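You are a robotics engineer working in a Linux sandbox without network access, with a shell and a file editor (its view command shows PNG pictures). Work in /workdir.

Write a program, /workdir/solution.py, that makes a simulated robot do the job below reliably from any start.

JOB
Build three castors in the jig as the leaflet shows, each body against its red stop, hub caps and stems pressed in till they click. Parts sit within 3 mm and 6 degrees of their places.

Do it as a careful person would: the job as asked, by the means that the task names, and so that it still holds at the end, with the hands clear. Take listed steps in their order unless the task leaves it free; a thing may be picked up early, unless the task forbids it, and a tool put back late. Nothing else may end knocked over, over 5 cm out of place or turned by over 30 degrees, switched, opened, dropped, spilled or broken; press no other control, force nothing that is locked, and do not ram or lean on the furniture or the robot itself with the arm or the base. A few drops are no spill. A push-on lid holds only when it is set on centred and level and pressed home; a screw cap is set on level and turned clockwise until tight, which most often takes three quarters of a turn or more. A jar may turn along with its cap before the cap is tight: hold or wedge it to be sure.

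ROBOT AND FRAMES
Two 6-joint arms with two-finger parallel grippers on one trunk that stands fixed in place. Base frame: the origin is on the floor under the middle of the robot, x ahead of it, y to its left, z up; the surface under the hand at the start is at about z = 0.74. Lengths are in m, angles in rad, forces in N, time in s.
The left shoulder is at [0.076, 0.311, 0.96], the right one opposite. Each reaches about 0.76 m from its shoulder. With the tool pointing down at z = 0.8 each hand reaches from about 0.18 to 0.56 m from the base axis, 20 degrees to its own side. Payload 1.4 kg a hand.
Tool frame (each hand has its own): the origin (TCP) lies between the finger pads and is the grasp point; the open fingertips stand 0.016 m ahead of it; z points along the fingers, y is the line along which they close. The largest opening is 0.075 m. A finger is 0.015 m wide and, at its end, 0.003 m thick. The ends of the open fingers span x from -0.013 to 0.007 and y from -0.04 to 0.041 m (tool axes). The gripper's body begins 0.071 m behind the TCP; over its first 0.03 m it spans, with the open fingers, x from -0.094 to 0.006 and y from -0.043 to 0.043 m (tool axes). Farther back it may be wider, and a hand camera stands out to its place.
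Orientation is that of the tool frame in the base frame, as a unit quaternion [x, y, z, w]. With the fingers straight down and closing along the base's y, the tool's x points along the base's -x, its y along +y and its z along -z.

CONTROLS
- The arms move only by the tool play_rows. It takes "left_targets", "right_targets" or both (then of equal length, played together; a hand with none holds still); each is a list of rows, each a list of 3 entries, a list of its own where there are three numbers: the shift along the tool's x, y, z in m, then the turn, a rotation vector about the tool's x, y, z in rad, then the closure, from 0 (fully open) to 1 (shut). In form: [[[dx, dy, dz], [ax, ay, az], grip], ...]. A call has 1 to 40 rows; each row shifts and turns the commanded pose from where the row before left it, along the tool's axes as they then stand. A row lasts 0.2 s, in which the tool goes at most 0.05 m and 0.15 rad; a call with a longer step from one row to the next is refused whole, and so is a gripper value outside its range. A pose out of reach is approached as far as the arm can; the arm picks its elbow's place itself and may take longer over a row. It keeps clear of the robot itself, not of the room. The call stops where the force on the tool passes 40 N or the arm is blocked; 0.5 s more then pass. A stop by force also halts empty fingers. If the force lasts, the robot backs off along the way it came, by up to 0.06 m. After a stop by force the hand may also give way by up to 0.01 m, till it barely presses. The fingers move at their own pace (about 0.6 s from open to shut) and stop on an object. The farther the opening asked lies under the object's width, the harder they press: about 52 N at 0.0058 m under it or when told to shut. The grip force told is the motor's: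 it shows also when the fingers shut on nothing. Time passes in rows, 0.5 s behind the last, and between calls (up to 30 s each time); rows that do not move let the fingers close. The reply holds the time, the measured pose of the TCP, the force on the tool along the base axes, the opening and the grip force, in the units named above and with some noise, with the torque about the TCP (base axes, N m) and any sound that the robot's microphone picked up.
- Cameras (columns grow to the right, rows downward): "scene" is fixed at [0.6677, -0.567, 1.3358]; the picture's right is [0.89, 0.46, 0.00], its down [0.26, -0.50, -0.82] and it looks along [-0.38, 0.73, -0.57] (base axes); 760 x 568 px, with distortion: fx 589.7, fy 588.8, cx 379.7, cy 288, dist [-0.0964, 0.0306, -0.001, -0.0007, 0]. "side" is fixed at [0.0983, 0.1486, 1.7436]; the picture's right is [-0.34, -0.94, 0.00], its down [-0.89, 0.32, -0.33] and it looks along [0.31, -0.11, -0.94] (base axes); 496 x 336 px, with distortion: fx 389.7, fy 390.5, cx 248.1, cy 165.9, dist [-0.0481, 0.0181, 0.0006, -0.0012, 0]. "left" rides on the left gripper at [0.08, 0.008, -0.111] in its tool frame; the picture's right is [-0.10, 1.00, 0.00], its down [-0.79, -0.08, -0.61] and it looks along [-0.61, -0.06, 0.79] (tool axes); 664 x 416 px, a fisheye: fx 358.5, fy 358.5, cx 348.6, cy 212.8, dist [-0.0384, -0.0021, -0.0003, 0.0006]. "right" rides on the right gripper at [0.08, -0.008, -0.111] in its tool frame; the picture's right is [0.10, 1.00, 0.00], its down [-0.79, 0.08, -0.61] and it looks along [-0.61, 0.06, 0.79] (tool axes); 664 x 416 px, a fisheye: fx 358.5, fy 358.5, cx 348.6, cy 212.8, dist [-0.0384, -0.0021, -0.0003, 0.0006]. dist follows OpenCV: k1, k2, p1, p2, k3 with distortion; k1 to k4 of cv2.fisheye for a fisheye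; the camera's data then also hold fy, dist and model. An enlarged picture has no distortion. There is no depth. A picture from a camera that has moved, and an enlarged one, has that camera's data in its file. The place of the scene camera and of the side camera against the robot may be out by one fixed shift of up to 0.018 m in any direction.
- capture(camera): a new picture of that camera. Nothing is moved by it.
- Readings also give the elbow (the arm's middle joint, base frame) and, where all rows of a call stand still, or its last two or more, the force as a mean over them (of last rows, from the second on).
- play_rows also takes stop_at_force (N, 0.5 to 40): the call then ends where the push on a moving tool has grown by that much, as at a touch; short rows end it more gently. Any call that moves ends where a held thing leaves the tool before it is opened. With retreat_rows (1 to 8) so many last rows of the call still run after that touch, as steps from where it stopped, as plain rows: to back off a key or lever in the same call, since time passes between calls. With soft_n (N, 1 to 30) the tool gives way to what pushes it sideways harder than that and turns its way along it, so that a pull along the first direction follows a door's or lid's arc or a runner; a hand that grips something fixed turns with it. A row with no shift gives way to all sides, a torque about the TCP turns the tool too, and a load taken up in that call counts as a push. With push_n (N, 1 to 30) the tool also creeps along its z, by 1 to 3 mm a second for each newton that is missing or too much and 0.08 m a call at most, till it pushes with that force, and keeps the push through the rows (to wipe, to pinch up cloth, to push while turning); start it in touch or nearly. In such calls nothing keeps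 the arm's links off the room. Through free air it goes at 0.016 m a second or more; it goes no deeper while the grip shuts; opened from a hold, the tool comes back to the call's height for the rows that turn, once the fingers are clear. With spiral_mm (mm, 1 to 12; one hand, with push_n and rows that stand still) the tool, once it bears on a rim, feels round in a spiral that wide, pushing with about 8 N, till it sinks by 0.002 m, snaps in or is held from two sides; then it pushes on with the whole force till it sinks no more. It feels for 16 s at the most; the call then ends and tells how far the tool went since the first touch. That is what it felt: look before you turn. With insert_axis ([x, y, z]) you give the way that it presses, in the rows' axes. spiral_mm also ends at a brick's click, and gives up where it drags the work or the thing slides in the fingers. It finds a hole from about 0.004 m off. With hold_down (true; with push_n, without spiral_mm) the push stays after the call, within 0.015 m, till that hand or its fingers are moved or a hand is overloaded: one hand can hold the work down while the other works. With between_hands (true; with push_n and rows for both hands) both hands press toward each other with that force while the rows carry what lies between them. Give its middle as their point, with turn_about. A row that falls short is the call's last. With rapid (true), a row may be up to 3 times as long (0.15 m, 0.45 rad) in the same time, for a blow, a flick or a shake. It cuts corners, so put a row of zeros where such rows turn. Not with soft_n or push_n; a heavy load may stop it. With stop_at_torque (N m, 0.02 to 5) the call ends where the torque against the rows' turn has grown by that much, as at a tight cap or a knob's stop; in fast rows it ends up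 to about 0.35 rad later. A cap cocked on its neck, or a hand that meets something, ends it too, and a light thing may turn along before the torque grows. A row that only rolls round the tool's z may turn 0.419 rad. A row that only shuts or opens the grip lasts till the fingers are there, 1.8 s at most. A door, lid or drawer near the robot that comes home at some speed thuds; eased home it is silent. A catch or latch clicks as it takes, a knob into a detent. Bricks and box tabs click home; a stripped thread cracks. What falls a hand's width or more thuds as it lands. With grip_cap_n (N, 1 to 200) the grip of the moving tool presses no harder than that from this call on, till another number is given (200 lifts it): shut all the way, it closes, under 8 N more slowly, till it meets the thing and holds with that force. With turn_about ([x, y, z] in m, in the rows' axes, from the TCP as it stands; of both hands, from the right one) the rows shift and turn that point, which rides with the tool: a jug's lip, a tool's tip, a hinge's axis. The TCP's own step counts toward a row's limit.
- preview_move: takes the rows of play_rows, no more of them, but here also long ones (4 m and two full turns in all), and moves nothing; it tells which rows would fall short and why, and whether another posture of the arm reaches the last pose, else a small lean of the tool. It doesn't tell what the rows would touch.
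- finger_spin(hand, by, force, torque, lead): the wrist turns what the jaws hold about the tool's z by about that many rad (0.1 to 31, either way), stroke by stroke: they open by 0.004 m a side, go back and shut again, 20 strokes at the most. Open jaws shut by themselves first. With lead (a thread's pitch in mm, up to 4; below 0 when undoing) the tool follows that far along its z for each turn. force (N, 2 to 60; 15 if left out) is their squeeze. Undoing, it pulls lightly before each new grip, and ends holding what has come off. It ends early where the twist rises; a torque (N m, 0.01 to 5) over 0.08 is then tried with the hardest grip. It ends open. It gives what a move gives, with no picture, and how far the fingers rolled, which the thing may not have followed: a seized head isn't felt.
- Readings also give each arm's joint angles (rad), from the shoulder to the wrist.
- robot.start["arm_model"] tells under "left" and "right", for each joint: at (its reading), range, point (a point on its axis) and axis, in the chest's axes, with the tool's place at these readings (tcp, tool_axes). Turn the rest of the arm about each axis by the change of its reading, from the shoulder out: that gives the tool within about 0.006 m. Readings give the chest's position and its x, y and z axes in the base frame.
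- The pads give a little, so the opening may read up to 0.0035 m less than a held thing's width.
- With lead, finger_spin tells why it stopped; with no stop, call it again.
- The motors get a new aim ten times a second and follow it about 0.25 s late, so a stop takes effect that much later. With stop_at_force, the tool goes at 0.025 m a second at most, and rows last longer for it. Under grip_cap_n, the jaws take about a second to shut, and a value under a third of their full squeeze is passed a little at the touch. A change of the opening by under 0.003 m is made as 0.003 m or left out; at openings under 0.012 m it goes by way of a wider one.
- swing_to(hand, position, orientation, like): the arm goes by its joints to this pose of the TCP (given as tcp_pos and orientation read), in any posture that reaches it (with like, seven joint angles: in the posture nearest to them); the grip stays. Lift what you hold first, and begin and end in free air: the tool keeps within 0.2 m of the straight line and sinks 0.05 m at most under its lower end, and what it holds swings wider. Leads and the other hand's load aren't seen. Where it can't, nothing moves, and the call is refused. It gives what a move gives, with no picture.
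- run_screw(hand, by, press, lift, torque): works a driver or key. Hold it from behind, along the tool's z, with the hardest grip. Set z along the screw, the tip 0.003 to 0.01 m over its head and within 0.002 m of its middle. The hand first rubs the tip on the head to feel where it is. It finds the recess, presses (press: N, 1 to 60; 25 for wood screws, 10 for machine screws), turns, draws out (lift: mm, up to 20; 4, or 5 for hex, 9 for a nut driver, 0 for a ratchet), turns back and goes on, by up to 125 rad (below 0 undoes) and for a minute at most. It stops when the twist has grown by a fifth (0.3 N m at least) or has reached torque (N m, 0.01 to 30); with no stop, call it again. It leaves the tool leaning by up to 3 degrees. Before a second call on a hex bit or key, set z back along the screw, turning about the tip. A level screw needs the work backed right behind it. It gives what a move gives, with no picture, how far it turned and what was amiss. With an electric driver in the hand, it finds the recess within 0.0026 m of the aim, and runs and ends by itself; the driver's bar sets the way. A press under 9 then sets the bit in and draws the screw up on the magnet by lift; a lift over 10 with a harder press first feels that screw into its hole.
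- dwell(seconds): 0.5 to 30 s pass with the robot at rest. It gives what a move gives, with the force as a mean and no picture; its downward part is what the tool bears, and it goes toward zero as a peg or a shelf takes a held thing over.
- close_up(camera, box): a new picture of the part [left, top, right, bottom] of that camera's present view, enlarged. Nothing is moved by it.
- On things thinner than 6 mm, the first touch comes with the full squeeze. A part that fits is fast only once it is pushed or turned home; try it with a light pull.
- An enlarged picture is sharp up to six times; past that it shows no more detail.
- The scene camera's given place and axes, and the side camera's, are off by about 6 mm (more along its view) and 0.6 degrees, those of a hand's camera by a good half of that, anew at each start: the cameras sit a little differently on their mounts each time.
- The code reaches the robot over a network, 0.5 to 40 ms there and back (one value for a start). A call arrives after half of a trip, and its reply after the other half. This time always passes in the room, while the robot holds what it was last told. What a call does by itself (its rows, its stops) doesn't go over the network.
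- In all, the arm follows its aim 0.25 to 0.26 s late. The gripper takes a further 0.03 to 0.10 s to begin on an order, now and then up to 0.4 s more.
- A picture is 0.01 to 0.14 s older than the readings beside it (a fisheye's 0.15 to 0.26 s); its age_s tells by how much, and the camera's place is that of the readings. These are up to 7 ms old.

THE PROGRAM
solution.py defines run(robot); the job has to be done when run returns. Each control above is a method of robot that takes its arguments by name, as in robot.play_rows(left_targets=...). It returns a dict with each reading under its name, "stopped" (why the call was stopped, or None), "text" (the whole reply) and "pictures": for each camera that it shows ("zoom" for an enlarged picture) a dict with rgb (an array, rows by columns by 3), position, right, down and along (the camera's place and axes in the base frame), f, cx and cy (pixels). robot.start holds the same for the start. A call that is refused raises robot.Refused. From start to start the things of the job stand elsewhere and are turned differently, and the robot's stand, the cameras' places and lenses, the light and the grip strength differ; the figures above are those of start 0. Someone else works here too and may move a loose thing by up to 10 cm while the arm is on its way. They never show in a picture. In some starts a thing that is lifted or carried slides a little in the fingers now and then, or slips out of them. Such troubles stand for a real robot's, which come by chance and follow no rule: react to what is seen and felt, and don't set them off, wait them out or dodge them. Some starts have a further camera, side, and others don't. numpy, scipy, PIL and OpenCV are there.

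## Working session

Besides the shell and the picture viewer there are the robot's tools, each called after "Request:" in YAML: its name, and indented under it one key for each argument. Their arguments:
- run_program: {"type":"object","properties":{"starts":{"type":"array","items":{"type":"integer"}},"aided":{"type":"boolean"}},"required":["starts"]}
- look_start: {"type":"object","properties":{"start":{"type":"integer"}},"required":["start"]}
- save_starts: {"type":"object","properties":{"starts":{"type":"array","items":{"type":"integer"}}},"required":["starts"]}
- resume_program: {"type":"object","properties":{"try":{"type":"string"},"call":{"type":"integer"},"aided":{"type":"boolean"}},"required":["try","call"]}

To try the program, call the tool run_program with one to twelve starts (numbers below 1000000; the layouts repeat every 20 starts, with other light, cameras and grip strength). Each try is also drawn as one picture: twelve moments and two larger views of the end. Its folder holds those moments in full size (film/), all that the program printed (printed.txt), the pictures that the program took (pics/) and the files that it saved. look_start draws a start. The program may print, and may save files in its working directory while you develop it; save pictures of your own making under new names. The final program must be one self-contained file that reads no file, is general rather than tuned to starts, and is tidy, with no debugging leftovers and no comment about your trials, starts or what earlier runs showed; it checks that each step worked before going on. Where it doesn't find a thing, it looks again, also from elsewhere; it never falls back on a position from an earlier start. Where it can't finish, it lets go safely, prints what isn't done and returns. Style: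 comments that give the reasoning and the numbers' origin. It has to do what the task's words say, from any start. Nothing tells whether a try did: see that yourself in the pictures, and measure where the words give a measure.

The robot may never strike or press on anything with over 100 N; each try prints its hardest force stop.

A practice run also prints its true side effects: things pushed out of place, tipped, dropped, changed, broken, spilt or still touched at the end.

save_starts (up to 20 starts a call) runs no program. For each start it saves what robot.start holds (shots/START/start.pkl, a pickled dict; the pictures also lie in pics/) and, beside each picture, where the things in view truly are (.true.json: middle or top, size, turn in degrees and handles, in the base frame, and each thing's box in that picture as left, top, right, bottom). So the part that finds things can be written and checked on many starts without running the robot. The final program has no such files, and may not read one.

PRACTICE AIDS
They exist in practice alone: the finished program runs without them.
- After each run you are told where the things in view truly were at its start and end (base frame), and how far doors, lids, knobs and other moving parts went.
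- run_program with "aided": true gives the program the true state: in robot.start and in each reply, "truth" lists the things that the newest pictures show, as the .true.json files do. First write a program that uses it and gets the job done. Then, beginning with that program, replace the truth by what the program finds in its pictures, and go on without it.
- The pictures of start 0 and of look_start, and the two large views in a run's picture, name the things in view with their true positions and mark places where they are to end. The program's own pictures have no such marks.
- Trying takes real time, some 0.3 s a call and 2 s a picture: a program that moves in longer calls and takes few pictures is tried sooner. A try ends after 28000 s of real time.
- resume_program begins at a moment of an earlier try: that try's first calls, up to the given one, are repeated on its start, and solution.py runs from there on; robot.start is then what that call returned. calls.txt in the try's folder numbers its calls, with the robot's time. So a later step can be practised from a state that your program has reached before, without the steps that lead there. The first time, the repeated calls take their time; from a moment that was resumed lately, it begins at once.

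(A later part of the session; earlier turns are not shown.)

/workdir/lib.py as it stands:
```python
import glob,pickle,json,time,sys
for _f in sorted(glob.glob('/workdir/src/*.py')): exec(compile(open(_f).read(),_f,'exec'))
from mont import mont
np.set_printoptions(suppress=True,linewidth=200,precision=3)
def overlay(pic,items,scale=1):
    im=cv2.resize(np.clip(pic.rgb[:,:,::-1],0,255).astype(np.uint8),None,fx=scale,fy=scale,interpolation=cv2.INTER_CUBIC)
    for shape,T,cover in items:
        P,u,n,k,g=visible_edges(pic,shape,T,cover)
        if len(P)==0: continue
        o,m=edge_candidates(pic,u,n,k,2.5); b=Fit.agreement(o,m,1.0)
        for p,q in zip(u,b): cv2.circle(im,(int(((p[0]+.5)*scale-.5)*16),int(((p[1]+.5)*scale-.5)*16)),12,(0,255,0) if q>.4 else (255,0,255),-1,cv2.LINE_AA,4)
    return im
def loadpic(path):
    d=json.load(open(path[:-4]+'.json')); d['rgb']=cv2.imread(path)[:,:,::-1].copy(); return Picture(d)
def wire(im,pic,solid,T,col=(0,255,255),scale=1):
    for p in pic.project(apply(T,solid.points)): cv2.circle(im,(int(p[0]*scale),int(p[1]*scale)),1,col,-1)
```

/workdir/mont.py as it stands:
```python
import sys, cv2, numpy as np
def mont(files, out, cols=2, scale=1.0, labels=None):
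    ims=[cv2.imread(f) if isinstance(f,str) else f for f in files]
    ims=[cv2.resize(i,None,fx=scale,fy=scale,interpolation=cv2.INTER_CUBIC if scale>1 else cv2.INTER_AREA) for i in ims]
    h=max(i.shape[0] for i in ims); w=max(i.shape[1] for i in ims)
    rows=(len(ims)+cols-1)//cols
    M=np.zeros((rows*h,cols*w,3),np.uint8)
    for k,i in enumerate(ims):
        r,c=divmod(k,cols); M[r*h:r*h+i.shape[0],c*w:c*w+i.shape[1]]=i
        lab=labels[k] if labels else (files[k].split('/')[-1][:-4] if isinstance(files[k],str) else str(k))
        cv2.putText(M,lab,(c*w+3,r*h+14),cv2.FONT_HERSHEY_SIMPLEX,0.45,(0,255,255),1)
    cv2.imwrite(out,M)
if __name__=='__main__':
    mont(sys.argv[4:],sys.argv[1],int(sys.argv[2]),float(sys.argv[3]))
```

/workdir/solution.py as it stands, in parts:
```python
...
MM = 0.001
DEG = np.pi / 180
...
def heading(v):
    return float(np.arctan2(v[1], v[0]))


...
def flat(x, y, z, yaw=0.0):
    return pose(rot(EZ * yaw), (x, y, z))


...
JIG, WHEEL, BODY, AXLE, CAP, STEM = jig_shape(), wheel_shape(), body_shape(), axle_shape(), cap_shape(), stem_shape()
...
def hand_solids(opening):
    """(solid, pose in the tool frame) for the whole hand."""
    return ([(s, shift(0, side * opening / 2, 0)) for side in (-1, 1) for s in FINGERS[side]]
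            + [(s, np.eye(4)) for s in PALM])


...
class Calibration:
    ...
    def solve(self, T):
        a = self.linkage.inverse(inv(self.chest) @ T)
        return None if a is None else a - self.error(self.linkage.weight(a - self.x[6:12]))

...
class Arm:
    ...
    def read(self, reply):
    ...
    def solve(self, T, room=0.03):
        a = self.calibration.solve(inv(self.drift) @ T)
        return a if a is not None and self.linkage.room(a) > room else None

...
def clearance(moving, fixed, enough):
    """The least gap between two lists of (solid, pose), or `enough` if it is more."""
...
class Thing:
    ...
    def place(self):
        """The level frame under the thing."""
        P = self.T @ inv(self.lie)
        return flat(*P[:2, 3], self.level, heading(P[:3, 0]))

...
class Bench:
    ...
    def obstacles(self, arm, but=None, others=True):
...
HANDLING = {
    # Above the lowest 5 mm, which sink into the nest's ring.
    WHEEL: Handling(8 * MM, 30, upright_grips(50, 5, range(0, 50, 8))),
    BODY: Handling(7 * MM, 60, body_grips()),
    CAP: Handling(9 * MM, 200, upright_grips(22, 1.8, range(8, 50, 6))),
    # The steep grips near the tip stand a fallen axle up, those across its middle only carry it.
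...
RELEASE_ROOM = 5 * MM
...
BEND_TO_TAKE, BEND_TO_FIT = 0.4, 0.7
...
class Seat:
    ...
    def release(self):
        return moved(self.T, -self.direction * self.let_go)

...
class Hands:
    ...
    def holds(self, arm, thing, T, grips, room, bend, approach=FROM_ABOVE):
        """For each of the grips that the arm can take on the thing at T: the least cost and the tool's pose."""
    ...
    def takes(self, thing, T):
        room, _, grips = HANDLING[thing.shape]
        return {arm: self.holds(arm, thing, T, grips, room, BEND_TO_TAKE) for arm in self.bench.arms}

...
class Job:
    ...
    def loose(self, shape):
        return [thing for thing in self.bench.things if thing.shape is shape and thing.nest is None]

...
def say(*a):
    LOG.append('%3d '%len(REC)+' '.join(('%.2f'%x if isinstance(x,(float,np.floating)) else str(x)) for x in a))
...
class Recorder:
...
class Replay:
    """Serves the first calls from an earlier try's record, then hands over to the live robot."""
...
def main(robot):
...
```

```bash
cd /workdir && cat src/55_lookout* src/60_job*; cat dev/hooks.py dev/x0.py; cat lg.sh
```

```text
# ---------------------------------------------------------------- looking round

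COUNTS = {WHEEL: 6, BODY: 3, CAP: 3, STEM: 3, AXLE: 3}
# Where each hand looks to see its half of the bench: x and y in mm, azimuth and slant in degrees.
ROUND = {'right': ((-110, -300, 30, 15), (60, -300, -20, 25), (-40, -170, 0, 10)),
         'left': ((-110, -60, -30, 10), (90, -40, 20, 30), (90, 210, -20, 20), (-100, 210, 20, 5))}


class Lookout:
    """Finds the jig and the parts with the hands' cameras."""

    def __init__(self, robot, bench, hands):
        self.robot, self.bench, self.hands = robot, bench, hands
        self.view = None

    def locate_jig(self):
        """A first guess of the jig's place from whichever camera shows it best."""
        pictures = [Picture(data) for data in self.robot.start['pictures'].values()]
        fits = [(find_jig(p, p.read_pose), p) for p in pictures]
        fit, picture = max(fits, key=lambda f: f[0].share**2 * f[0].count)
        if fit.share < 0.5:
            raise Trouble('the jig is not to be seen')
        T = picture.read_pose @ fit.T
        jig = flat(*T[:2, 3], TABLE_Z + BOARD, heading(T[:3, 0]))
        for arm in self.bench.arms:
            arm.calibration = Calibration(arm.linkage, inv(jig) @ arm.chest, arm.calibration.mount)

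    def viewpoint(self, arm, target, distance, azimuth=0.0, slant=15 * DEG):
        """Cost and angles of a pose that shows the target in the clear band over the fingertips, about as wished."""
        sight = np.array([-np.sin(20 * DEG), 0, np.cos(20 * DEG)])
        obstacles = self.bench.obstacles(arm, others=False)
        options = []
        for turn, tilt in itertools.product(np.arange(-120, 121, 15) * DEG, np.arange(-30, 51, 8) * DEG):
            R = rot(EZ * turn) @ rot(-EY * tilt) @ FINGERS_DOWN
            tool = pose(R, target - R @ (sight * distance + arm.calibration.mount[:3, 3]))
            a = arm.solve(tool, 0.15)
            if a is not None and arm.linkage.off_body(a) > 15 * MM:
                options.append((wrap(turn - azimuth)**2 + 6 * (tilt + 20 * DEG - slant)**2, a, tool))
        for cost, a, tool in sorted(options, key=lambda o: o[0]):
            if tool[2, 3] > 0.11 and clearance(self.bench.hand(arm, tool, WIDEST), obstacles, 0.025) >= 0.025:
                return cost, a
        return np.inf, None

    def look(self, target, azimuth=0.0, slant=25 * DEG, distance=0.27, arms=None):
        """A view of the target from the hand that suits best, or None. Shut, the fingers hide least."""
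        options = [(*self.viewpoint(arm, target, distance, azimuth, slant), arm) for arm in arms or self.bench.arms]
        _, a, arm = min(options, key=lambda o: o[0] + 0.6 * (o[2] is not self.hands.working))
        if a is None:
            return None
        self.hands.use(arm)
        self.bench.travel(arm, a, 0.0)
        self.view = View(self.bench, arm)
        return self.view

    def calibrate(self, arm):
        """Finds the camera's place on the hand by the fingers, and the arm's errors by the jig."""
        self.hands.use(arm)
        calibration, own = arm.calibration, np.sign(arm.linkage.foot[1])
        for target in ((-0.03, 0, 0), (-0.06, own * 0.08, 0), (-0.1, own * 0.15, 0)):
            a = self.viewpoint(arm, np.array(target), 0.30, slant=25 * DEG)[1]
            if a is None:
                continue
            self.bench.travel(arm, a, WIDEST)
            view = View(self.bench, arm)
            view.pictures.append(view.take(apply(view.camera @ inv(calibration.mount), OPEN_FINGERS.samples[:, :3])))
            mount = calibration.mount
            fingers = Fit(view.pictures, OPEN_FINGERS, inv(mount), adjoint(mount) @ spread(3.5 * MM, 0.3 * DEG))
            jig = find_jig(view.pictures[0], view.pictures[0].read_pose, view.hand)
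            note('fingers', view, fingers, gap(mount, inv(fingers.T)) * 1e3)  # DEV
            note('jig', view, jig)  # DEV
            if fingers.share > 0.5 and jig.share > 0.55:
                back = adjoint(fingers.T)
                calibration.sightings.clear()
                calibration.set_mount(inv(fingers.T), back @ (fingers.cov + spread(0.2 * MM, 0.1 * DEG)**2) @ back.T)
                view.anchor(jig, learn=True)
                return
        raise Trouble(f'the {arm.side} camera does not show the jig')

    def confirm(self, thing):
        """Whether a doubtful find is borne out by a close-up, for which the hand goes nearer if need be."""
        if self.view is None or not self.view.shows(thing):
            self.look(thing.middle(), slant=30 * DEG)
        if self.view is None:
            return False
        clear = clearness([self.view.enlarged(thing).resting(thing, 2.5 * MM)])
        note('confirm', thing.shape.name, clear, thing.T[:3, 3].round(3) * 1e3)  # DEV
        return clear > 0.52

    def missing(self, shape):
        return COUNTS[shape] - sum(thing.shape is shape for thing in self.bench.things)

    def find(self, views, shapes, area=SEARCHED):
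        """Adds to the bench what is missing of these shapes and shows in the views."""
        views, bench = [view for view in views if view is not None], self.bench
        for shape in shapes:
            for lie, yaws in LIES[shape]:
                doubts = 0
                for clear, thing in candidates(bench, views, shape, lie, yaws, area) if self.missing(shape) else []:
                    others = [item for other in bench.standing() for item in other.solids()]
                    if self.missing(shape) and doubts < 3 and clearance(thing.solids(), others, 0.0) > -2 * MM:
                        if clear > 0.72 or self.confirm(thing):
                            bench.things.append(thing)
                        else:
                            doubts += 1

    def search(self, shapes, rounds=3):
        """Looks over the whole bench; while something is missing, again from other sides."""
        for turn, more in ((0, 0), (-45, 15), (45, 15))[:rounds]:
            if not any(self.missing(shape) for shape in shapes):
                break
            views = []
            for arm in self.bench.arms[::-1]:
                if not arm.calibration.sightings:
                    self.calibrate(arm)
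                for x, y, azimuth, slant in ROUND[arm.side]:
                    views.append(self.look(np.array([x, y, 0]) * MM, (azimuth + turn) * DEG, (slant + more) * DEG, 0.28, [arm]))
            self.find(views, shapes)

    def search_near(self, shape, where):
        """A part that was moved or dropped is within some 12 cm of where it was."""
        x, y = np.clip(where[:2], (-0.17, -0.36), (0.15, 0.3))
        views = [self.look(np.array([x + dx, y, 0]), azimuth * DEG, slant * DEG, 0.29)
                 for dx, azimuth, slant in ((0.04, -25, 25), (-0.03, 25, 10))]
        self.find(views, [shape], np.r_[where[0] + np.array([-0.13, 0.13]), where[1] + np.array([-0.13, 0.13])])

# ---------------------------------------------------------------- the job

# The leaflet's order, and the height at which each part ends over the board.
LEVELS = np.cumsum([NEST_FLOOR, WHEEL_HEIGHT, BODY_HEIGHT, WHEEL_HEIGHT])
AXLE_TIP = PLATE + AXLE_LENGTH
STEPS = [(AXLE, PLATE), (WHEEL, LEVELS[0]), (BODY, LEVELS[1]), (WHEEL, LEVELS[2]), (CAP, LEVELS[3] + 1.2 * MM), (STEM, None)]
IN_SOCKET = CRADLED.copy()      # lies as in its cradle, but has no forks under it
# Where parts may be set down between two grips (mm): the strip before the jig, which both arms reach, and its sides.
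STRIP = [(x, y) for y in (-40, -90, 10, 60, -130, 110) for x in (-115, -145)]
SIDES = [(-10, -205), (-50, -205), (40, -205), (-20, 210), (-90, 210)]


class Job:
    def __init__(self, robot):
        self.arms = [Arm(robot, side) for side in ('left', 'right')]
        self.bench = Bench(self.arms)
        self.hands = Hands(self.bench)
        self.lookout = Lookout(robot, self.bench, self.hands)
        self.castors, self.faults = [[], [], []], []
        self.started = None        # a part that was left at the nest and has yet to be seen home
        self.clicks_before, self.pushes = 0, 0

    def seat(self, nest):
        """The seat for the next part of this castor."""
        castor = self.castors[nest]
        shape, level = STEPS[len(castor)]
        if shape is STEM:
            return Socket(castor[2])
        T = flat(0, (nest - 1) * PITCH, level)
        if shape is AXLE:
            return Seat(T, -EZ, NEST_FLOOR - PLATE, 1.5 * MM)
        # The first wheel is let go with the fingertips just over the ring, and sinks the last 2.5 mm.
        # The body goes down turned 4 degrees away from its stop, lest it land on it.
        seat = Seat(T, -EZ, AXLE_TIP - level, (2 if shape is WHEEL else 1.4) * MM,
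                    let_go=2.5 * MM * (len(castor) == 1), turn=-4 * DEG * (shape is BODY))
        seat.target[:2] = apply(castor[0].T, EZ * AXLE_LENGTH)[:2]
        return seat

    def loose(self, shape):
        return [thing for thing in self.bench.things if thing.shape is shape and thing.nest is None]

    def clicked(self):
        return sum(arm.clicks for arm in self.arms) > self.clicks_before

    # -- getting a part within reach

    def places(self, thing, lie):
        """Level frames for the thing on the first few free spots."""
        others = [item for t in self.bench.standing() if t is not thing for item in t.solids() + t.forks()]
        spots = [np.array([x, y, 0]) * MM for x, y in (SIDES + STRIP if thing.shape is BODY else STRIP + SIDES)]
        free = [spot for spot in spots if clearance([(drum(40, 0, 20), shift(*spot))], others, 0.02) >= 0.02]
        yaws = np.arange(0, 360, 30) if lie is not UPRIGHT else (0, -30, 30, -60, 60) if thing.shape is BODY else (0,)
        middle = corners(thing.solids(lie)).mean(0) * [1, 1, 0]
        return [flat(*spot, yaw * DEG) @ shift(*-middle) for spot in free[:5] for yaw in yaws]

    def detour(self, thing, takes, seat):
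        """The cost and first leg (way, place, lie) of the best route by one stop on the board, or else by two."""
        hands, routes = self.hands, []
        ready = STEM_LYING if thing.shape is STEM else UPRIGHT
        stops = [(hands.way_in(thing, hands.takes(thing, place @ ready), seat), place) for place in self.places(thing, ready)]
        stops = [(way.cost, place) for way, place in stops if way is not None]
        for cost, place in stops:
            first = hands.transfer(thing, takes, place @ ready)
            if first is not None:
                routes.append((first.cost + cost, first, place, ready))
        for place in self.places(thing, thing.lie) if not routes and thing.lie is not CRADLED else []:
            first = hands.transfer(thing, takes, place @ thing.lie)
            onward = hands.takes(thing, place @ thing.lie) if first is not None else {}
            for cost, stop in stops:
                second = hands.transfer(thing, onward, stop @ ready)
                if second is not None:
                    routes.append((first.cost + second.cost + cost, first, place, thing.lie))
        return cheapest(routes)

    def choose(self, shape, nest):
        """The part that is easiest to bring to the nest, and the way. If none has a good one, one is moved first."""
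        hands, seat = self.hands, self.seat(nest)
        for _ in range(4):
            loose = [(thing, hands.takes(thing, thing.T)) for thing in self.loose(shape)]
            ways = [(way.cost, thing, way) for thing, takes in loose for way in [hands.way_in(thing, takes, seat)] if way]
            note('ways', shape.name, nest, ' '.join('%s%.1f' % (w.arm.side[0], c) for c, _, w in ways))  # DEV
            direct = cheapest(ways)
            # Costs over 7 come from a joint near its end or a tight squeeze between neighbours.
            if direct and direct[0] < 7:
                return direct[1:]
            route = cheapest([(*route, thing) for thing, takes in loose for route in [self.detour(thing, takes, seat)] if route])
            if direct and (not route or direct[0] < route[0] + 2):
                return direct[1:]
            if not route:
                break
            _, way, place, lie, thing = route
            note('detour', route[0], way.arm.side, thing.T[:3, 3] * 1e3, place[:3, 3] * 1e3, heading(place[:3, 0]) / DEG, lie is UPRIGHT)  # DEV
            hands.pick(thing, way)
            hands.set_down(way.arm, way.leave, place, lie)
        raise Trouble(f'no {shape.name} can be brought to the nest')

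    # -- fitting a part

    def insert(self, shape, nest):
        bench, hands, castor = self.bench, self.hands, self.castors[nest]
        if not self.loose(shape):
            self.lookout.search([shape])
        if not self.loose(shape):
            raise Hopeless(f'no {shape.name} is to be found')
        thing, way = self.choose(shape, nest)
        hands.pick(thing, way)
        self.clicks_before, self.pushes = sum(arm.clicks for arm in self.arms), 0
        arm, seat = way.arm, self.seat(nest)
        hands.hover(arm, way.leave, seat.approach)
        view = View(bench, arm)
        view.add(hands.surroundings(arm, seat))
        hands.look_at_held(arm, view)
        if castor:
            view.resting(castor[2 if shape is STEM else 0], 0.6 * MM, 2 * DEG)
        self.drive(arm, hands.enter(arm, self.seat(nest).seen_in(view), way.leave))

    def drive(self, arm, seat):
        """Takes a started part the rest of the way and lets go. Whether it sits is for the next look to tell."""
        self.started = arm.held
        if seat.depth > 10 * MM:
            self.hands.slide_home(arm, seat)
        if arm.held.shape is CAP:
            self.hands.press(arm, seat)
        self.hands.let_go(arm)

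    def look_at(self, nest, azimuth):
        return self.lookout.look(np.array([-0.015, (nest - 1) * PITCH, 0.04]), azimuth * DEG, 40 * DEG)

    def shortfall(self, nest, view):
        """How far the started part is from home, or None if the view does not show it on its way in."""
        thing, castor, seat = self.started, self.castors[nest], self.seat(nest)
        lie = IN_SOCKET if thing.shape is STEM else UPRIGHT
        view.add(corners(thing.solids(seat.T) + [item for part in castor for item in part.solids()]))
        root = spread((0.8 + 1.2 * np.abs(seat.direction)) * MM, np.array([1.5, 1.5, 4]) * DEG)
        for short in np.arange(0, max(seat.depth - 3 * MM, MM), 6 * MM):
            fit = view.fit(thing, moved(seat.T, -seat.direction * short), root)
            off = apply(fit.seen, seat.mouth) - apply(seat.T, seat.mouth)
            short = -off @ seat.direction
            askew = norm(fit.seen[:3, 2] - seat.T[:3, 2])
            note('sitting', thing.shape.name, clearness([fit]), off * 1e3, askew / DEG, gap(seat.T, fit.seen)[5] / DEG)  # DEV
            if clearness([fit]) > 0.42 and norm(off + short * seat.direction) < 3.5 * MM and askew < 5 * DEG:
                # Pictures tell the height to a millimetre or so; whatever is stuck stands out by much more.
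                short = short if short > 2.5 * MM else 0.0
                thing.rest(moved(seat.T, -seat.direction * short) @ inv(lie), lie)
                for part in [thing] + castor[:3:2]:
                    view.resting(part, 0.7 * MM, 3 * DEG)
                return short
        return None

    def drive_again(self, nest):
        """Takes hold of a part that is stuck on its way in, where it is."""
        thing = self.started
        way = cheapest([Way(cost, arm, grip, tool, tool) for arm, holds in self.hands.takes(thing, thing.T).items()
                        for grip, (cost, tool) in holds.items()])
        if way is None:
            raise Trouble(f'the {thing.shape.name} cannot be taken hold of again')
        self.hands.take_hold(thing, way)
        self.drive(way.arm, self.seat(nest))

    def off_stop(self, nest, view):
        """Whether the body shows a gap to its red stop; 0.9 mm are 1.7 degrees, twice what pictures err by."""
        body = self.castors[nest][2]
        seen = view is not None and view.enlarged(body).resting(body, 0.6 * MM, 3 * DEG)
        note('off stop', bool(seen), 2.5 - apply(body.T, (2 * MM, -30 * MM, 0))[0] * 1e3, heading(body.T[:3, 0]) / DEG)  # DEV
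        return bool(seen) and 2.5 * MM - apply(body.T, (2 * MM, -30 * MM, 0))[0] > 0.9 * MM

    def advance(self, nest):
        """One try at getting the next part of this castor home. Says whether it is."""
        shape = STEPS[len(self.castors[nest])][0]
        if self.started is None:
            self.insert(shape, nest)
        thing, short = self.started, None
        for azimuth in (None, 0, -35):
            view = View(self.bench, self.hands.working) if azimuth is None else self.look_at(nest, azimuth)
            short = view and self.shortfall(nest, view)
            if short is not None:
                break
        else:
            raise Lost(thing)
        if shape is STEM:
            while self.pushes < 4 and not self.clicked():
                self.pushes += 1
                self.hands.clamp(thing, (0.6 if self.pushes % 2 else 1.5) * MM)
        elif self.pushes < 3 and (not self.clicked() if shape is CAP else short > 0):
            self.pushes += 1
            self.drive_again(nest)
            return False
        if shape in (CAP, STEM) and not self.clicked():
            self.faults.append(f'the {shape.name} of castor {nest + 1} was not heard to click')
        elif shape not in (CAP, STEM) and short > 0:
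            raise Hopeless('it sticks on its way in')
        thing.nest, self.started = nest, None
        self.castors[nest].append(thing)
        return True

    # -- when things go wrong

    def recover(self, trouble, nest):
        """Empties the hand safely, and finds again what has been lost."""
        hands, arm = self.hands, self.hands.working
        lost = trouble.thing if isinstance(trouble, Lost) else None
        arm.get_in_step()
        if arm.held is not None:
            thing, seat = arm.held, self.seat(nest)
            thing.T = arm.tool() @ arm.grasp
            off = apply(thing.T, seat.mouth) - seat.target
            if not hands.holding(arm):
                arm.held = None
                arm.rise(30 * MM)
                # A part that left the fingers over its seat may have dropped into it.
                self.started, lost = (thing, None) if norm(np.cross(off, seat.direction)) < 10 * MM else (None, thing)
            elif off @ seat.direction > 2 * MM and norm(np.cross(off, seat.direction)) < 4 * MM:
                self.started = thing
                hands.let_go(arm)
            else:
                self.started = None
                self.put_aside(arm)
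        if lost in self.bench.things:
            self.started = None if lost is self.started else self.started
            self.bench.things.remove(lost)
            self.lookout.search_near(lost.shape, lost.T[:3, 3])

    def put_aside(self, arm):
        """Sets the held part down on a free spot, lying as nearly as may be as it is held."""
        thing, options = arm.held, []
        obstacles = self.bench.obstacles(arm, others=False)
        for lie in {AXLE: (UPRIGHT, AXLE_LYING), STEM: (STEM_LYING,)}.get(thing.shape, (UPRIGHT,)):
            for place, turn in itertools.product(self.places(thing, lie), np.arange(-60, 61, 30) * DEG):
                # The deep grip on a stem would bring the fingertips down before it.
                for above in (0, 3 * MM)[:1 + (thing.shape is STEM)]:
                    tool = self.hands.bringing(arm, flat(0, 0, 0, turn) @ arm.tool(), moved(place @ lie, EZ * above))
                    cost = self.hands.hold_cost(arm, tool, arm.opening + 2 * RELEASE_ROOM, BEND_TO_TAKE, obstacles)
                    if cost is not None:
                        options.append((cost + 3 * norm(gap(arm.tool(), tool)[3:]), tool, place, lie))
        if not options:
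            raise Hopeless(f'there is no place to put the {thing.shape.name} down')
        self.hands.set_down(arm, *cheapest(options)[1:])

    def add_part(self, nest):
        trouble, self.started = None, None
        for _ in range(12):
            try:
                if trouble is not None:
                    self.recover(trouble, nest)
                trouble = None
                if self.advance(nest):
                    return
            except Hopeless:
                raise
            except Trouble as new:
                note('TROUBLE', repr(new))  # DEV
                trouble, arm = new, self.hands.working
                self.hands.failures[arm, arm.grip] += 0.3 if isinstance(new, Lost) else 1
        raise Hopeless(str(trouble or 'it does not stay in its place'))

    # -- the whole

    def build(self):
        self.lookout.locate_jig()
        self.hands.park(self.arms[0])
        self.lookout.search(list(COUNTS))
        for step, (shape, _) in enumerate(STEPS):
            for nest, castor in enumerate(self.castors):
                if len(castor) == step:
                    try:
                        self.add_part(nest)
                        note('DONE', shape.name, nest, self.hands.working.reply['time_s'])  # DEV
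                    except Hopeless as trouble:
                        self.faults.append(f'castor {nest + 1} lacks its {shape.name} and all after it: {trouble}')
                        self.empty_hands()

    def inspect(self):
        """Work on one castor may have swung the body of its neighbour; the vice draws it back to its stop."""
        for nest, castor in enumerate(self.castors):
            for tries_left in (2, 1, 0) if len(castor) == len(STEPS) else ():
                if not self.off_stop(nest, self.look_at(nest, 0)):
                    break
                if tries_left:
                    castor[-1].rest(Socket(castor[2]).T @ inv(IN_SOCKET), IN_SOCKET)
                    self.hands.clamp(castor[-1], 0.6 * MM)
                else:
                    self.faults.append(f'the body of castor {nest + 1} is not against its stop')

    def empty_hands(self):
        for arm in self.arms:
            if arm.held is not None and self.hands.holding(arm):
                self.put_aside(arm)
            arm.held = None

    def withdraw(self):
        if self.hands.working is not None:
            self.hands.park(self.hands.working)


def run(robot):
    job = Job(robot)
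    for stage in (job.build, job.inspect, job.empty_hands, job.withdraw):
        try:
            stage()
        except Trouble as trouble:
            job.faults.append(str(trouble))
    for fault in job.faults:
        print('Not done:', fault)

import pickle, time, traceback, os
np.set_printoptions(suppress=True, linewidth=200, precision=2)
LOG=[]; REC=[]; NPIC=[0]; OUT=os.environ.get('NOTE_DIR','.')
def say(*a):
    LOG.append('%3d '%len(REC)+' '.join(('%.2f'%x if isinstance(x,(float,np.floating)) else str(x)) for x in a))
def note(what,*a):
    if a and isinstance(a[0],View):
        view,fit=a[:2]; pic=fit.pictures[-1]; NPIC[0]+=1; name='o%03d_%s'%(NPIC[0],fit.shape.name)
        d=gap(fit.guess,fit.T)
        say('  ',what,name,'n',fit.count,'share',fit.share,'moved',d[:3]*1e3,d[3:]/DEG,*a[2:])
        FITS.append(dict(name=name,what=what,pics=[p.index for p in fit.pictures],guess=fit.guess,root=fit.root,T=fit.T,camera=view.camera,share=fit.share,
                         cover=[(SOLIDS.index(s) if s in SOLIDS else -1,T) for s,T in fit.cover]))
    else: say(what,*a)
FITS=[]; RESUME=None
SOLIDS=[s for sh in (JIG,WHEEL,BODY,AXLE,CAP,STEM) for s in sh.solids]+JIG.rings+FINGERS[-1]+FINGERS[1]+PALM+JIG.walls
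_pi=Picture.__init__
def _init(self,data):
    _pi(self,data); self.index=data.get('index')
Picture.__init__=_init
class Recorder:
    def __init__(self,robot): self._r=robot; self.start=robot.start; self.Refused=robot.Refused
    def __getattr__(self,name):
        def call(**kw):
            r=getattr(self._r,name)(**kw)
            for p in (r.get('pictures') or {}).values(): p['index']=len(REC)+1
            q={k:v for k,v in r.items() if k not in('pictures',)}
            q['pictures']={c:{k:v for k,v in p.items() if k!='rgb'} for c,p in (r.get('pictures') or {}).items()}
            REC.append((name,kw,q))
            if r.get('stopped'): say('STOPPED',r['stopped'])
            for line in r['text'].split('\n'):
                if ':' not in line or 'out of reach' in line or not line.startswith(('left','right','time','chest')):
                    if name not in('capture','close_up') and line.strip(): say('TEXT',line[:200])
            return r
        return call
def finish(robot):
    open(OUT+'/log.txt','w').write('\n'.join(LOG)+'\n')
    pickle.dump(dict(start=robot.start,rec=REC,fits=FITS),open(OUT+'/rec.pkl','wb'))
def wrapped(main):
    def run(robot):
        r=Recorder(Replay(*RESUME,robot) if RESUME else robot); t0=time.process_time()
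        try: main(r)
        except Exception:
            say(traceback.format_exc()); print(traceback.format_exc()[-900:])
        say('cpu',time.process_time()-t0); finish(r)
    return run
class Reached(BaseException): pass
class Replay:
    """Serves the first calls from an earlier try's record, then hands over to the live robot."""
    def __init__(self,folder,upto=None,live=None,stop=False):
        import glob,json
        d=pickle.load(open(folder+'/rec.pkl','rb')); self.start=d['start']; self.rec=d['rec'][:upto]; self.i=0; self.live=live; self.stop=stop
        self.Refused=live.Refused if live is not None else RuntimeError
        self.files=iter(d.get('files') or sorted(f for f in glob.glob(folder+'/pics/*.png') if not f.split('/')[-1].startswith('000')))
    def __getattr__(self,name):
        def call(**kw):
            if self.i>=len(self.rec):
                if self.live is None: raise Reached()
                return getattr(self.live,name)(**kw)
            n,k,q=self.rec[self.i]; self.i+=1
            assert n==name,('replay',self.i,n,name)
            q=dict(q); q['pictures']={c:dict(p,file=f,rgb=cv2.imread(f)[:,:,::-1].copy()) for (c,p),f in zip(q['pictures'].items(),self.files)}
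            return q
        return call
main=run
run=wrapped(main)
#!/bin/sh
# lg.sh run : digest
grep -v ' jig o\| fit o\| held o\|candidate\|fingers o' runs/$1/log.txt | cut -c1-${2:-140}
```

View /workdir/start0/pics/000_scene.png

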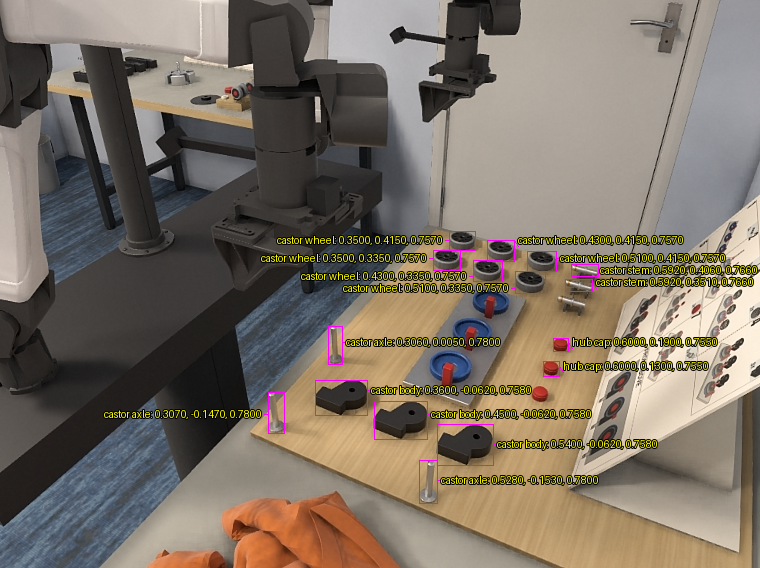

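```bash
cd /workdir && ./lg.sh 025_start22 150 | tail -60; cat replay.py; cat ov.py
```

```text
636 press 12 [  0.17   0.3  -13.15] [0.5, -0.8, 12.8] [-2.2  -1.19 -3.16] -1.18
637 TEXT heard: snap
637 press 15 [  0.14   0.42 -15.8 ] [-0.5, 0.3, 15.3] [-3.39 -0.76 -4.72] -0.43
643 sitting cap 0.83 [-0.54  0.92  0.18] 1.38 0.00
643 DONE cap 0 1356.40
643 ways cap 1 
643 TROUBLE Trouble('no cap can be brought to the nest')
643 ways cap 1 
643 TROUBLE Trouble('no cap can be brought to the nest')
643 ways cap 1 
643 TROUBLE Trouble('no cap can be brought to the nest')
643 ways cap 1 
643 TROUBLE Trouble('no cap can be brought to the nest')
643 ways cap 1 
643 TROUBLE Trouble('no cap can be brought to the nest')
643 ways cap 1 
643 TROUBLE Trouble('no cap can be brought to the nest')
643 ways cap 1 
643 TROUBLE Trouble('no cap can be brought to the nest')
643 ways cap 1 
643 TROUBLE Trouble('no cap can be brought to the nest')
643 ways cap 1 
643 TROUBLE Trouble('no cap can be brought to the nest')
643 ways cap 1 
643 TROUBLE Trouble('no cap can be brought to the nest')
643 ways cap 1 
643 TROUBLE Trouble('no cap can be brought to the nest')
643 ways cap 1 
643 TROUBLE Trouble('no cap can be brought to the nest')
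643 ways stem 0 l1.0 l1.0 l1.0
648 pick miss [-1.5  -0.29 -1.01] [-0.01  0.36 -0.08]
650 pick miss [-0.99 -0.2  -0.42] [-0.02  0.59 -0.45]
652 shut 9.50 59.60
660 line up ahead 12.97 miss [-0.05 -1.1  -3.75] askew 0.44
663 line up ahead 12.01 miss [-0.04 -2.41 -4.17] askew 0.50
666 line up ahead 5.97 miss [-0.06 -1.05 -6.22] askew 0.41
669 line up ahead 6.51 miss [-0.05 -3.83 -4.99] askew 0.47
672 line up ahead 5.97 miss [-0.06 -2.75 -6.11] askew 0.41
675 line up ahead 4.20 miss [-0.06 -2.71 -5.56] askew 0.29
678 line up ahead 5.14 miss [ 0.03 -2.36 -5.72] askew 1.00
681 line up ahead 2.15 miss [ 0.03 -1.55 -6.09] askew 1.04
684 line up ahead 3.79 miss [ 0.03 -3.29 -5.42] askew 0.90
687 line up ahead 5.54 miss [ 0.03 -2.53 -3.69] askew 0.97
690 line up ahead 4.99 miss [ 0.   -1.35 -3.51] askew 1.34
693 line up ahead 7.22 miss [-0.04 -5.34 -1.02] askew 2.07
693 TROUBLE Trouble('the stem would not line up')
697 set down 2.66 [ 2.84  0.1  -6.75]
700 TEXT left hand out of reach, approached as far as the arm can: row 1 (row 1: the arm would meet the robot's body; short by 0.005 m and 0.017 rad)
700 TROUBLE Stopped('left hand out of reach, approached as far as the arm can')
700 TROUBLE Trouble('swing_to was refused: it found no way there; nothing moved')
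700 TROUBLE Trouble('swing_to was refused: it found no way there; nothing moved')
700 TROUBLE Trouble('swing_to was refused: it found no way there; nothing moved')
700 TROUBLE Trouble('swing_to was refused: it found no way there; nothing moved')
700 TROUBLE Trouble('swing_to was refused: it found no way there; nothing moved')
700 TROUBLE Trouble('swing_to was refused: it found no way there; nothing moved')
700 TROUBLE Trouble('swing_to was refused: it found no way there; nothing moved')
700 TROUBLE Trouble('swing_to was refused: it found no way there; nothing moved')
700 TROUBLE Trouble('swing_to was refused: it found no way there; nothing moved')
700 TROUBLE Trouble('swing_to was refused: it found no way there; nothing moved')
700 cpu 399.28
"""replay.py run [upto]: runs solution.py offline on a try's record"""
import sys,os
os.environ.setdefault('NOTE_DIR','/workdir/tmp')
exec(compile(open('/workdir/solution.py').read(),'solution.py','exec'))
r=Recorder(Replay(sys.argv[1],int(sys.argv[2]) if len(sys.argv)>2 else None))
try: main(r)
except Reached: say('end of record')
except Exception: say(traceback.format_exc())
finish(r)
"""ov.py run cols size fitnumber[:picindex]... -> tmp/ov.png"""
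exec(open('/workdir/lib.py').read())
SOLIDS=[s for sh in (JIG,WHEEL,BODY,AXLE,CAP,STEM) for s in sh.solids]+JIG.rings+FINGERS[-1]+FINGERS[1]+PALM+JIG.walls
SH={s.name:s for s in (JIG,WHEEL,BODY,AXLE,CAP,STEM,OPEN_FINGERS)}
def load(run):
    d=pickle.load(open(run+'/rec.pkl','rb'))
    files=sorted(f for f in glob.glob(run+'/pics/*.png') if not f.split('/')[-1].startswith('000'))
    idx=[p['index'] for n,kw,q in d['rec'] for p in q['pictures'].values()]
    files=[p['file'] for n,kw,q in d['rec'] for p in q['pictures'].values() if 'file' in p]+files
    assert len(files)==len(idx),(len(files),len(idx))
    d['file']=dict(zip(idx,files)); d['fit']={int(f['name'][1:].split('_')[0]):f for f in d['fits']}
    return d
def cover_of(f): return [(SOLIDS[i],T) for i,T in f['cover'] if i>=0]
def shape_of(f): return SH[f['name'].split('_')[1]]
def refit(d,k): f=d['fit'][k]; return Fit([loadpic(d['file'][i]) for i in f['pics']],shape_of(f),f['guess'],f['root'],cover_of(f))
if __name__=='__main__':
    d=load(sys.argv[1]); ims=[]; labs=[]; size=int(sys.argv[3])
    for a in sys.argv[4:]:
        raw=a.endswith('r'); a=a.rstrip('r'); k,*p=a.split(':'); f=d['fit'][int(k)]
        pic=loadpic(d['file'][f['pics'][int(p[0]) if p else -1]])
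        im=overlay(pic,[] if raw else [(shape_of(f),f['T'],cover_of(f))],size/max(pic.rgb.shape[:2]))
        ims.append(im); labs.append('%s %.2f'%(f['name'],f['share']))
    mont(ims,'tmp/ov.png',int(sys.argv[2]),1,labs)
```

```bash
cd /workdir && cat > rp2.py <<'EOF'
"""rp2.py solution run upto script: replays, then execs script with job in scope"""
import sys,os
os.environ.setdefault('NOTE_DIR','/workdir/tmp')
exec(compile(open(sys.argv[1]).read(),'solution.py','exec'))
JOBS=[]
_ji=Job.__init__
def _j(self,r): JOBS.append(self); _ji(self,r)
Job.__init__=_j
r=Recorder(Replay(sys.argv[2],int(sys.argv[3])))
try: main(r)
except Reached: say('end of record')
job=JOBS[0]
exec(open(sys.argv[4]).read())
EOF
cat > tmp/q1.py <<'EOF'
for t in job.bench.things: print(t.shape.name,t.nest,t.T[:3,3]*1e3,heading(t.place()[:3,0])/DEG)
seat=job.seat(1); print(seat.T,seat.approach)
h=job.hands
for thing in job.loose(CAP):
    tk=h.takes(thing,thing.T)
    print({a.side:[round(c,1) for c,_ in v.values()] for a,v in tk.items()})
    for arm in job.arms:
        print(arm.side,[round(c,1) for c,_ in h.holds(arm,thing,seat.release(),HANDLING[CAP].grips,RELEASE_ROOM,BEND_TO_FIT,seat.approach).values()])
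arm=job.arms[0]; g=HANDLING[CAP].grips[2]
obs=job.bench.obstacles(arm,thing,False)
for spin in np.arange(0,360,24):
    tool=seat.release()@flat(0,0,0,spin*DEG)@g.tool
    hand=[(s,tool@P) for s,P in hand_solids(32*MM)]
    print(spin, arm.solve(tool,.1) is not None, clearance(hand,obs,.01)*1e3)
EOF
time python3 rp2.py runs/025_start22/solution.py runs/025_start22 643 tmp/q1.py
```

```text
wheel 0 [ -0.07 -89.29  13.07] 0.010338848688933887
wheel None [-129.4   130.61    0.43] 0.021399896183593104
wheel 1 [-0.58  0.18 13.02] 0.006761733543906756
wheel 0 [  0.67 -89.39  48.1 ] 0.0052806562342042436
wheel None [179.56 299.5   -1.53] -0.085099713032554
body 1 [ 0.56  1.15 29.87] -0.16425067567395774
body None [ -99.76 -200.14    0.7 ] -0.2744847792034794
body 0 [  0.07 -89.66  29.95] -0.16856497147755584
cap 0 [ -0.3  -89.17  66.2 ] 0.0005376685586626402
cap None [130.4  -13.94  -1.48] 0.012827542563395921
cap None [130.43 -73.87  -1.36] 0.06740530513168151
stem None [ 98.59 151.19  16.11] 0.3012220806752065
stem None [ 97.95 261.35  15.76] -0.12804233806468324
stem None [ 98.48 204.98  16.58] 0.1479921561565575
axle 0 [  0.31 -89.45  10.22] -0.011890385291990121
axle 1 [ 0.28  0.42 10.28] -0.004552169001756735
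wheel 1 [ 0.17  1.03 48.1 ] 0.006559672121745723
[[1.   0.   0.   0.  ]
 [0.   1.   0.   0.  ]
 [0.   0.   1.   0.07]
 [0.   0.   0.   1.  ]] [0.   0.   0.03]
{'left': [], 'right': []}
left [np.float64(0.2), np.float64(0.1), np.float64(12.1), np.float64(0.2), np.float64(0.3), np.float64(0.4), np.float64(0.7)]
right [np.float64(2.5), np.float64(1.1)]
{'left': [], 'right': []}
left [np.float64(0.2), np.float64(0.1), np.float64(12.1), np.float64(0.2), np.float64(0.3), np.float64(0.4), np.float64(0.7)]
right [np.float64(2.5), np.float64(1.1)]
0 True 2.811148176272878
24 True 2.8073809024853
48 True 2.8197853439371965
72 True 2.8462166600107324
96 False 2.8821046360358245
120 False 2.9212439149256983
144 False 2.8849093691819085
168 False 2.848564292776329
192 False 2.821269949289558
216 False 2.8077457786717734
240 True 2.8103302328860575
264 True 2.828576436319688
288 True 2.8593294546374604
312 True 2.8619086818986035
336 True 2.8304357694374644
real	6m47.559s
user	6m47.971s
sys	0m0.465s
```

```bash
cd /workdir && grep -n 'held o' runs/025_start22/log.txt | awk '{$1=$1};1' | cut -c1-130 | awk 'NR<=200' | grep -v 'moved \[ *-\?0\.[0-9]* *-\?0\.[0-9]* *-\?0\.[0-9]* *\]' | head -30; echo; grep 'held o' runs/025_start29/log.txt | cut -c1-130 | head -16; echo; grep 'held o' runs/025_start22/log.txt | awk '{print $3,$7}' | sed 's/o[0-9]*_//' | sort | awk '{a[$1]=a[$1]" "$2} END{for(k in a) print k,a[k]}'; cat plan2.py
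```

```text
522:162 held o412_axle n 141 share 0.74 moved [ 0.91 -0.39 3.08] [ 0.13 0.03 -0.07] [0.5 0.63 0.74]
539:174 held o424_axle n 85 share 0.88 moved [ 0.06 -0.03 -2.97] [-0.08 -0.03 0.01] [0.54 0.88 0.88]
1184:494 held o900_wheel n 257 share 0.60 moved [0.12 0.44 1.38] [ 0.31 -0.2 0. ] [0.6 0.61 0.52]
1215:518 held o921_body n 218 share 0.72 moved [1.28 0.25 2.18] [ 1.08 -0.32 -0.43] [0.72 0.72 0.72]
1293:574 held o975_wheel n 258 share 0.62 moved [-0.37 0.13 -2.66] [0.29 0.33 0.02] [0.2 0.62 0.54]
1430:656 held o1051_stem n 97 share 0.69 moved [-1.06 0.3 3.4 ] [ 0.02 -0.46 0.05] [0.38 0.69 0.7 ]

 60    held o162_axle n 136 share 0.45 moved [-0.27  0.81  0.31] [2.55 1.37 0.02] [0.41 0.45 0.46]
 62    held o164_axle n 83 share 0.47 moved [-2.15  4.15 -0.91] [2.86 1.57 0.04] [0.37 0.47 0.47]
 64    held o166_axle n 84 share 0.44 moved [-1.49  2.07 -2.76] [0.29 0.58 0.01] [0.4  0.44 0.47]
 66    held o168_axle n 85 share 0.43 moved [-1.02  1.71 -0.03] [1.72 1.13 0.01] [0.43 0.45 0.47]
 68    held o170_axle n 87 share 0.46 moved [-2.82  4.87 -1.02] [5.65 3.43 0.01] [0.39 0.46 0.47]
 70    held o172_axle n 84 share 0.47 moved [-2.66  5.69 -0.37] [6.88 3.15 0.06] [0.37 0.47 0.41]
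 72    held o174_axle n 83 share 0.44 moved [-0.38  0.55  0.46] [ 0.54  0.34 -0.  ] [0.44 0.43 0.43]
 74    held o176_axle n 82 share 0.47 moved [-0.68  1.12  2.8 ] [ 0.52  0.48 -0.02] [0.43 0.47 0.46]
 76    held o178_axle n 81 share 0.41 moved [-0.64  0.06  0.69] [-0.42  0.59  0.  ] [0.41 0.43 0.4 ]
 78    held o180_axle n 82 share 0.42 moved [-0.59 -0.08 -0.2 ] [0.15 0.61 0.01] [0.42 0.43 0.44]
 80    held o182_axle n 81 share 0.39 moved [-0.58 -0.48  0.19] [-0.3   0.67  0.01] [0.39 0.38 0.43]
 82    held o184_axle n 81 share 0.37 moved [-2.96  3.63  1.55] [3.92 3.23 0.03] [0.31 0.37 0.39]
 84    held o186_axle n 80 share 0.39 moved [-0.66 -0.78  2.45] [-2.47 -0.21  0.06] [0.28 0.39 0.4 ]
 87    held o189_axle n 121 share 0.55 moved [-15.35  26.38  -3.96] [26.78 15.64  0.11] [0.27 0.3  0.55]

cap  0.59 0.65 0.65
wheel  0.58 0.60 0.60 0.62 0.65 0.65 0.65 0.65 0.66 0.66 0.66 0.66 0.66 0.66 0.68
body  0.69 0.70 0.72 0.72 0.72 0.72 0.72 0.74 0.74 0.77
axle  0.74 0.77 0.87 0.87 0.87 0.88 0.88 0.88 0.89 0.89 0.89 0.89 0.89 0.90
stem  0.58 0.69 0.77 0.78 0.78 0.78 0.78 0.78 0.78 0.79 0.79 0.79 0.79 0.80
exec(open('/workdir/world.py').read())
def note(*a): pass
for s in map(int,sys.argv[1:]):
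    job=world(s); H=job.hands; out=[]
    def pick(thing,way): H.working=way.arm; H.cur=thing; H.take=way.take
    def set_down(arm,tool,place,lie):
        t=H.cur; out.append('[%s %s->%s %s yaw%.0f tilt %.0f/%.0f]'%(arm.side[0],(t.T[:2,3]*1e3).round().astype(int),(place[:2,3]*1e3).round().astype(int),'up' if lie is UPRIGHT else 'lie',heading(place[:3,0])/DEG,np.arccos(-H.take[2,2])/DEG,np.arccos(-tool[2,2])/DEG)); t.rest(place,lie)
    H.pick,H.set_down=pick,set_down; H.working=job.arms[0]; t0=time.time()
    for shape,_ in STEPS:
        out.append('|'+shape.name[0].upper())
        for nest in (0,1,2):
            try: t,w=job.choose(shape,nest)
            except Trouble as e: out.append('FAIL'); t=job.loose(shape)[0]
            else: out.append('%s%.1f'%(w.arm.side[0],w.cost)+('*' if shape is AXLE and t.lie is not UPRIGHT else '')+('/%.0f'%(np.arccos(-w.take[2,2])/DEG) if shape in(BODY,STEM) else '')); H.working=w.arm
            seat=job.seat(nest)
            t.rest(seat.T@inv(IN_SOCKET),IN_SOCKET) if shape is STEM else t.rest(seat.T,UPRIGHT); t.nest=nest; job.castors[nest].append(t)
            if shape is STEM:
                c=[H.hold_cost(arm,H.vice(t,tl*DEG),WIDEST,BEND_TO_TAKE,job.bench.obstacles(arm,t,False)) for arm in job.arms for tl in(4,7,10,13,16)]
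                out.append('v%.1f'%min([x for x in c if x is not None],default=99))
    print(s,' '.join(out),' %.0fs'%(time.time()-t0),flush=True)
```

```bash
cd /workdir && python3 ov.py runs/025_start22 4 380 149r 149 190r 190 268r 268 384r 384 155r 155 525r 525 && grep -n 'confirm\|candidate axle' runs/025_start22/log.txt | head -40; cat lib.py | head -40; cat ed.py
```

```text
47: 27 confirm wheel 0.62 [-40. 191.   1.]
51: 30 confirm wheel 0.64 [ 40. 191.   0.]
55: 33 confirm wheel 0.62 [-129.  131.    0.]
58: 34 confirm wheel 0.62 [-120.  271.    0.]
62: 37 confirm wheel 0.59 [ 14. 296.   0.]
66: 40 confirm wheel 0.57 [180. 300.  -2.]
134: 41 confirm stem 0.68 [100. 149.  16.]
137: 42 confirm stem 0.68 [100. 259.  15.]
140: 43 confirm stem 0.68 [100. 204.  16.]
146: 43 candidate axle 0.48 0.83 [ -98. -306.   -4.] 0.24
150: 43 candidate axle 0.38 0.67 [ 166. -228.   -1.] 0.03
156: 43 candidate axle 0.27 0.51 [-229. -285.   -9.] -0.02
159: 43 candidate axle 0.27 0.39 [217.  65.  -0.] 0.01
162: 43 candidate axle 0.24 0.43 [ 230. -111.   -0.] 0.02
165: 43 candidate axle 0.24 0.41 [233. -60.   0.] 0.00
168: 43 candidate axle 0.24 0.40 [ 229. -168.   -1.] 0.03
172: 43 candidate axle 0.24 0.47 [ 214. -117.    1.] -0.01
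178: 43 candidate axle 0.24 0.34 [-230. -152.   -8.] 0.00
184: 43 candidate axle 0.23 0.38 [-230. -362.   -8.] 0.00
188: 46 confirm axle 0.55 [ 177. -228.    0.]
192: 49 confirm axle 0.00 [-229. -285.   -9.]
196: 52 confirm axle 0.32 [ 214. -117.    1.]
199: 53 confirm axle 0.35 [217.  65.  -0.]
204: 53 candidate axle 0.39 0.59 [  70. -335.    1.] -97.03
209: 53 candidate axle 0.38 0.58 [  59. -392.    3.] 76.76
214: 53 candidate axle 0.33 0.35 [  62. -389.    2.] 158.50
217: 53 candidate axle 0.31 0.49 [223. -51.   9.] -34.79
220: 53 candidate axle 0.30 0.49 [111. 306.   1.] 87.35
228: 53 candidate axle 0.30 0.14 [-194.   15.   -2.] -91.22
234: 53 candidate axle 0.30 0.51 [-223. -324.   -2.] 90.89
237: 53 candidate axle 0.29 0.52 [110. 329.   1.] 86.89
241: 56 confirm axle 0.49 [  78. -334.    2.]
244: 57 confirm axle 0.40 [  59. -392.    3.]
248: 61 confirm axle 0.13 [-223. -324.   -2.]
259: 76 candidate axle 0.41 0.33 [134. 341.  -9.] -0.02
265: 76 candidate axle 0.35 0.00 [-200.  220.   -8.] 0.00
269: 76 candidate axle 0.33 0.36 [151. 340.  -9.] -0.01
273: 76 candidate axle 0.28 0.44 [ 214. -118.   -1.] 0.02
275: 76 candidate axle 0.27 0.42 [235. 321.  -7.] 0.01
283: 76 candidate axle 0.26 0.46 [-231.   89.   -8.] 0.01
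import glob,pickle,json,time,sys
for _f in sorted(glob.glob('/workdir/src/*.py')): exec(compile(open(_f).read(),_f,'exec'))
from mont import mont
np.set_printoptions(suppress=True,linewidth=200,precision=3)
def overlay(pic,items,scale=1):
    im=cv2.resize(np.clip(pic.rgb[:,:,::-1],0,255).astype(np.uint8),None,fx=scale,fy=scale,interpolation=cv2.INTER_CUBIC)
    for shape,T,cover in items:
        P,u,n,k,g=visible_edges(pic,shape,T,cover)
        if len(P)==0: continue
        o,m=edge_candidates(pic,u,n,k,2.5); b=Fit.agreement(o,m,1.0)
        for p,q in zip(u,b): cv2.circle(im,(int(((p[0]+.5)*scale-.5)*16),int(((p[1]+.5)*scale-.5)*16)),12,(0,255,0) if q>.4 else (255,0,255),-1,cv2.LINE_AA,4)
    return im
def loadpic(path):
    d=json.load(open(path[:-4]+'.json')); d['rgb']=cv2.imread(path)[:,:,::-1].copy(); return Picture(d)
def wire(im,pic,solid,T,col=(0,255,255),scale=1):
    for p in pic.project(apply(T,solid.points)): cv2.circle(im,(int(p[0]*scale),int(p[1]*scale)),1,col,-1)
def edit(f,*pairs):
    s=open(f).read()
    for a,b in zip(pairs[::2],pairs[1::2]):
        assert s.count(a)==1,(s.count(a),a)
        s=s.replace(a,b)
    open(f,'w').write(s)
def between(f,a,b,new):
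    s=open(f).read(); i=s.index(a); j=s.index(b,i) if b else len(s)
    open(f,'w').write(s[:i]+new+s[j:])
```

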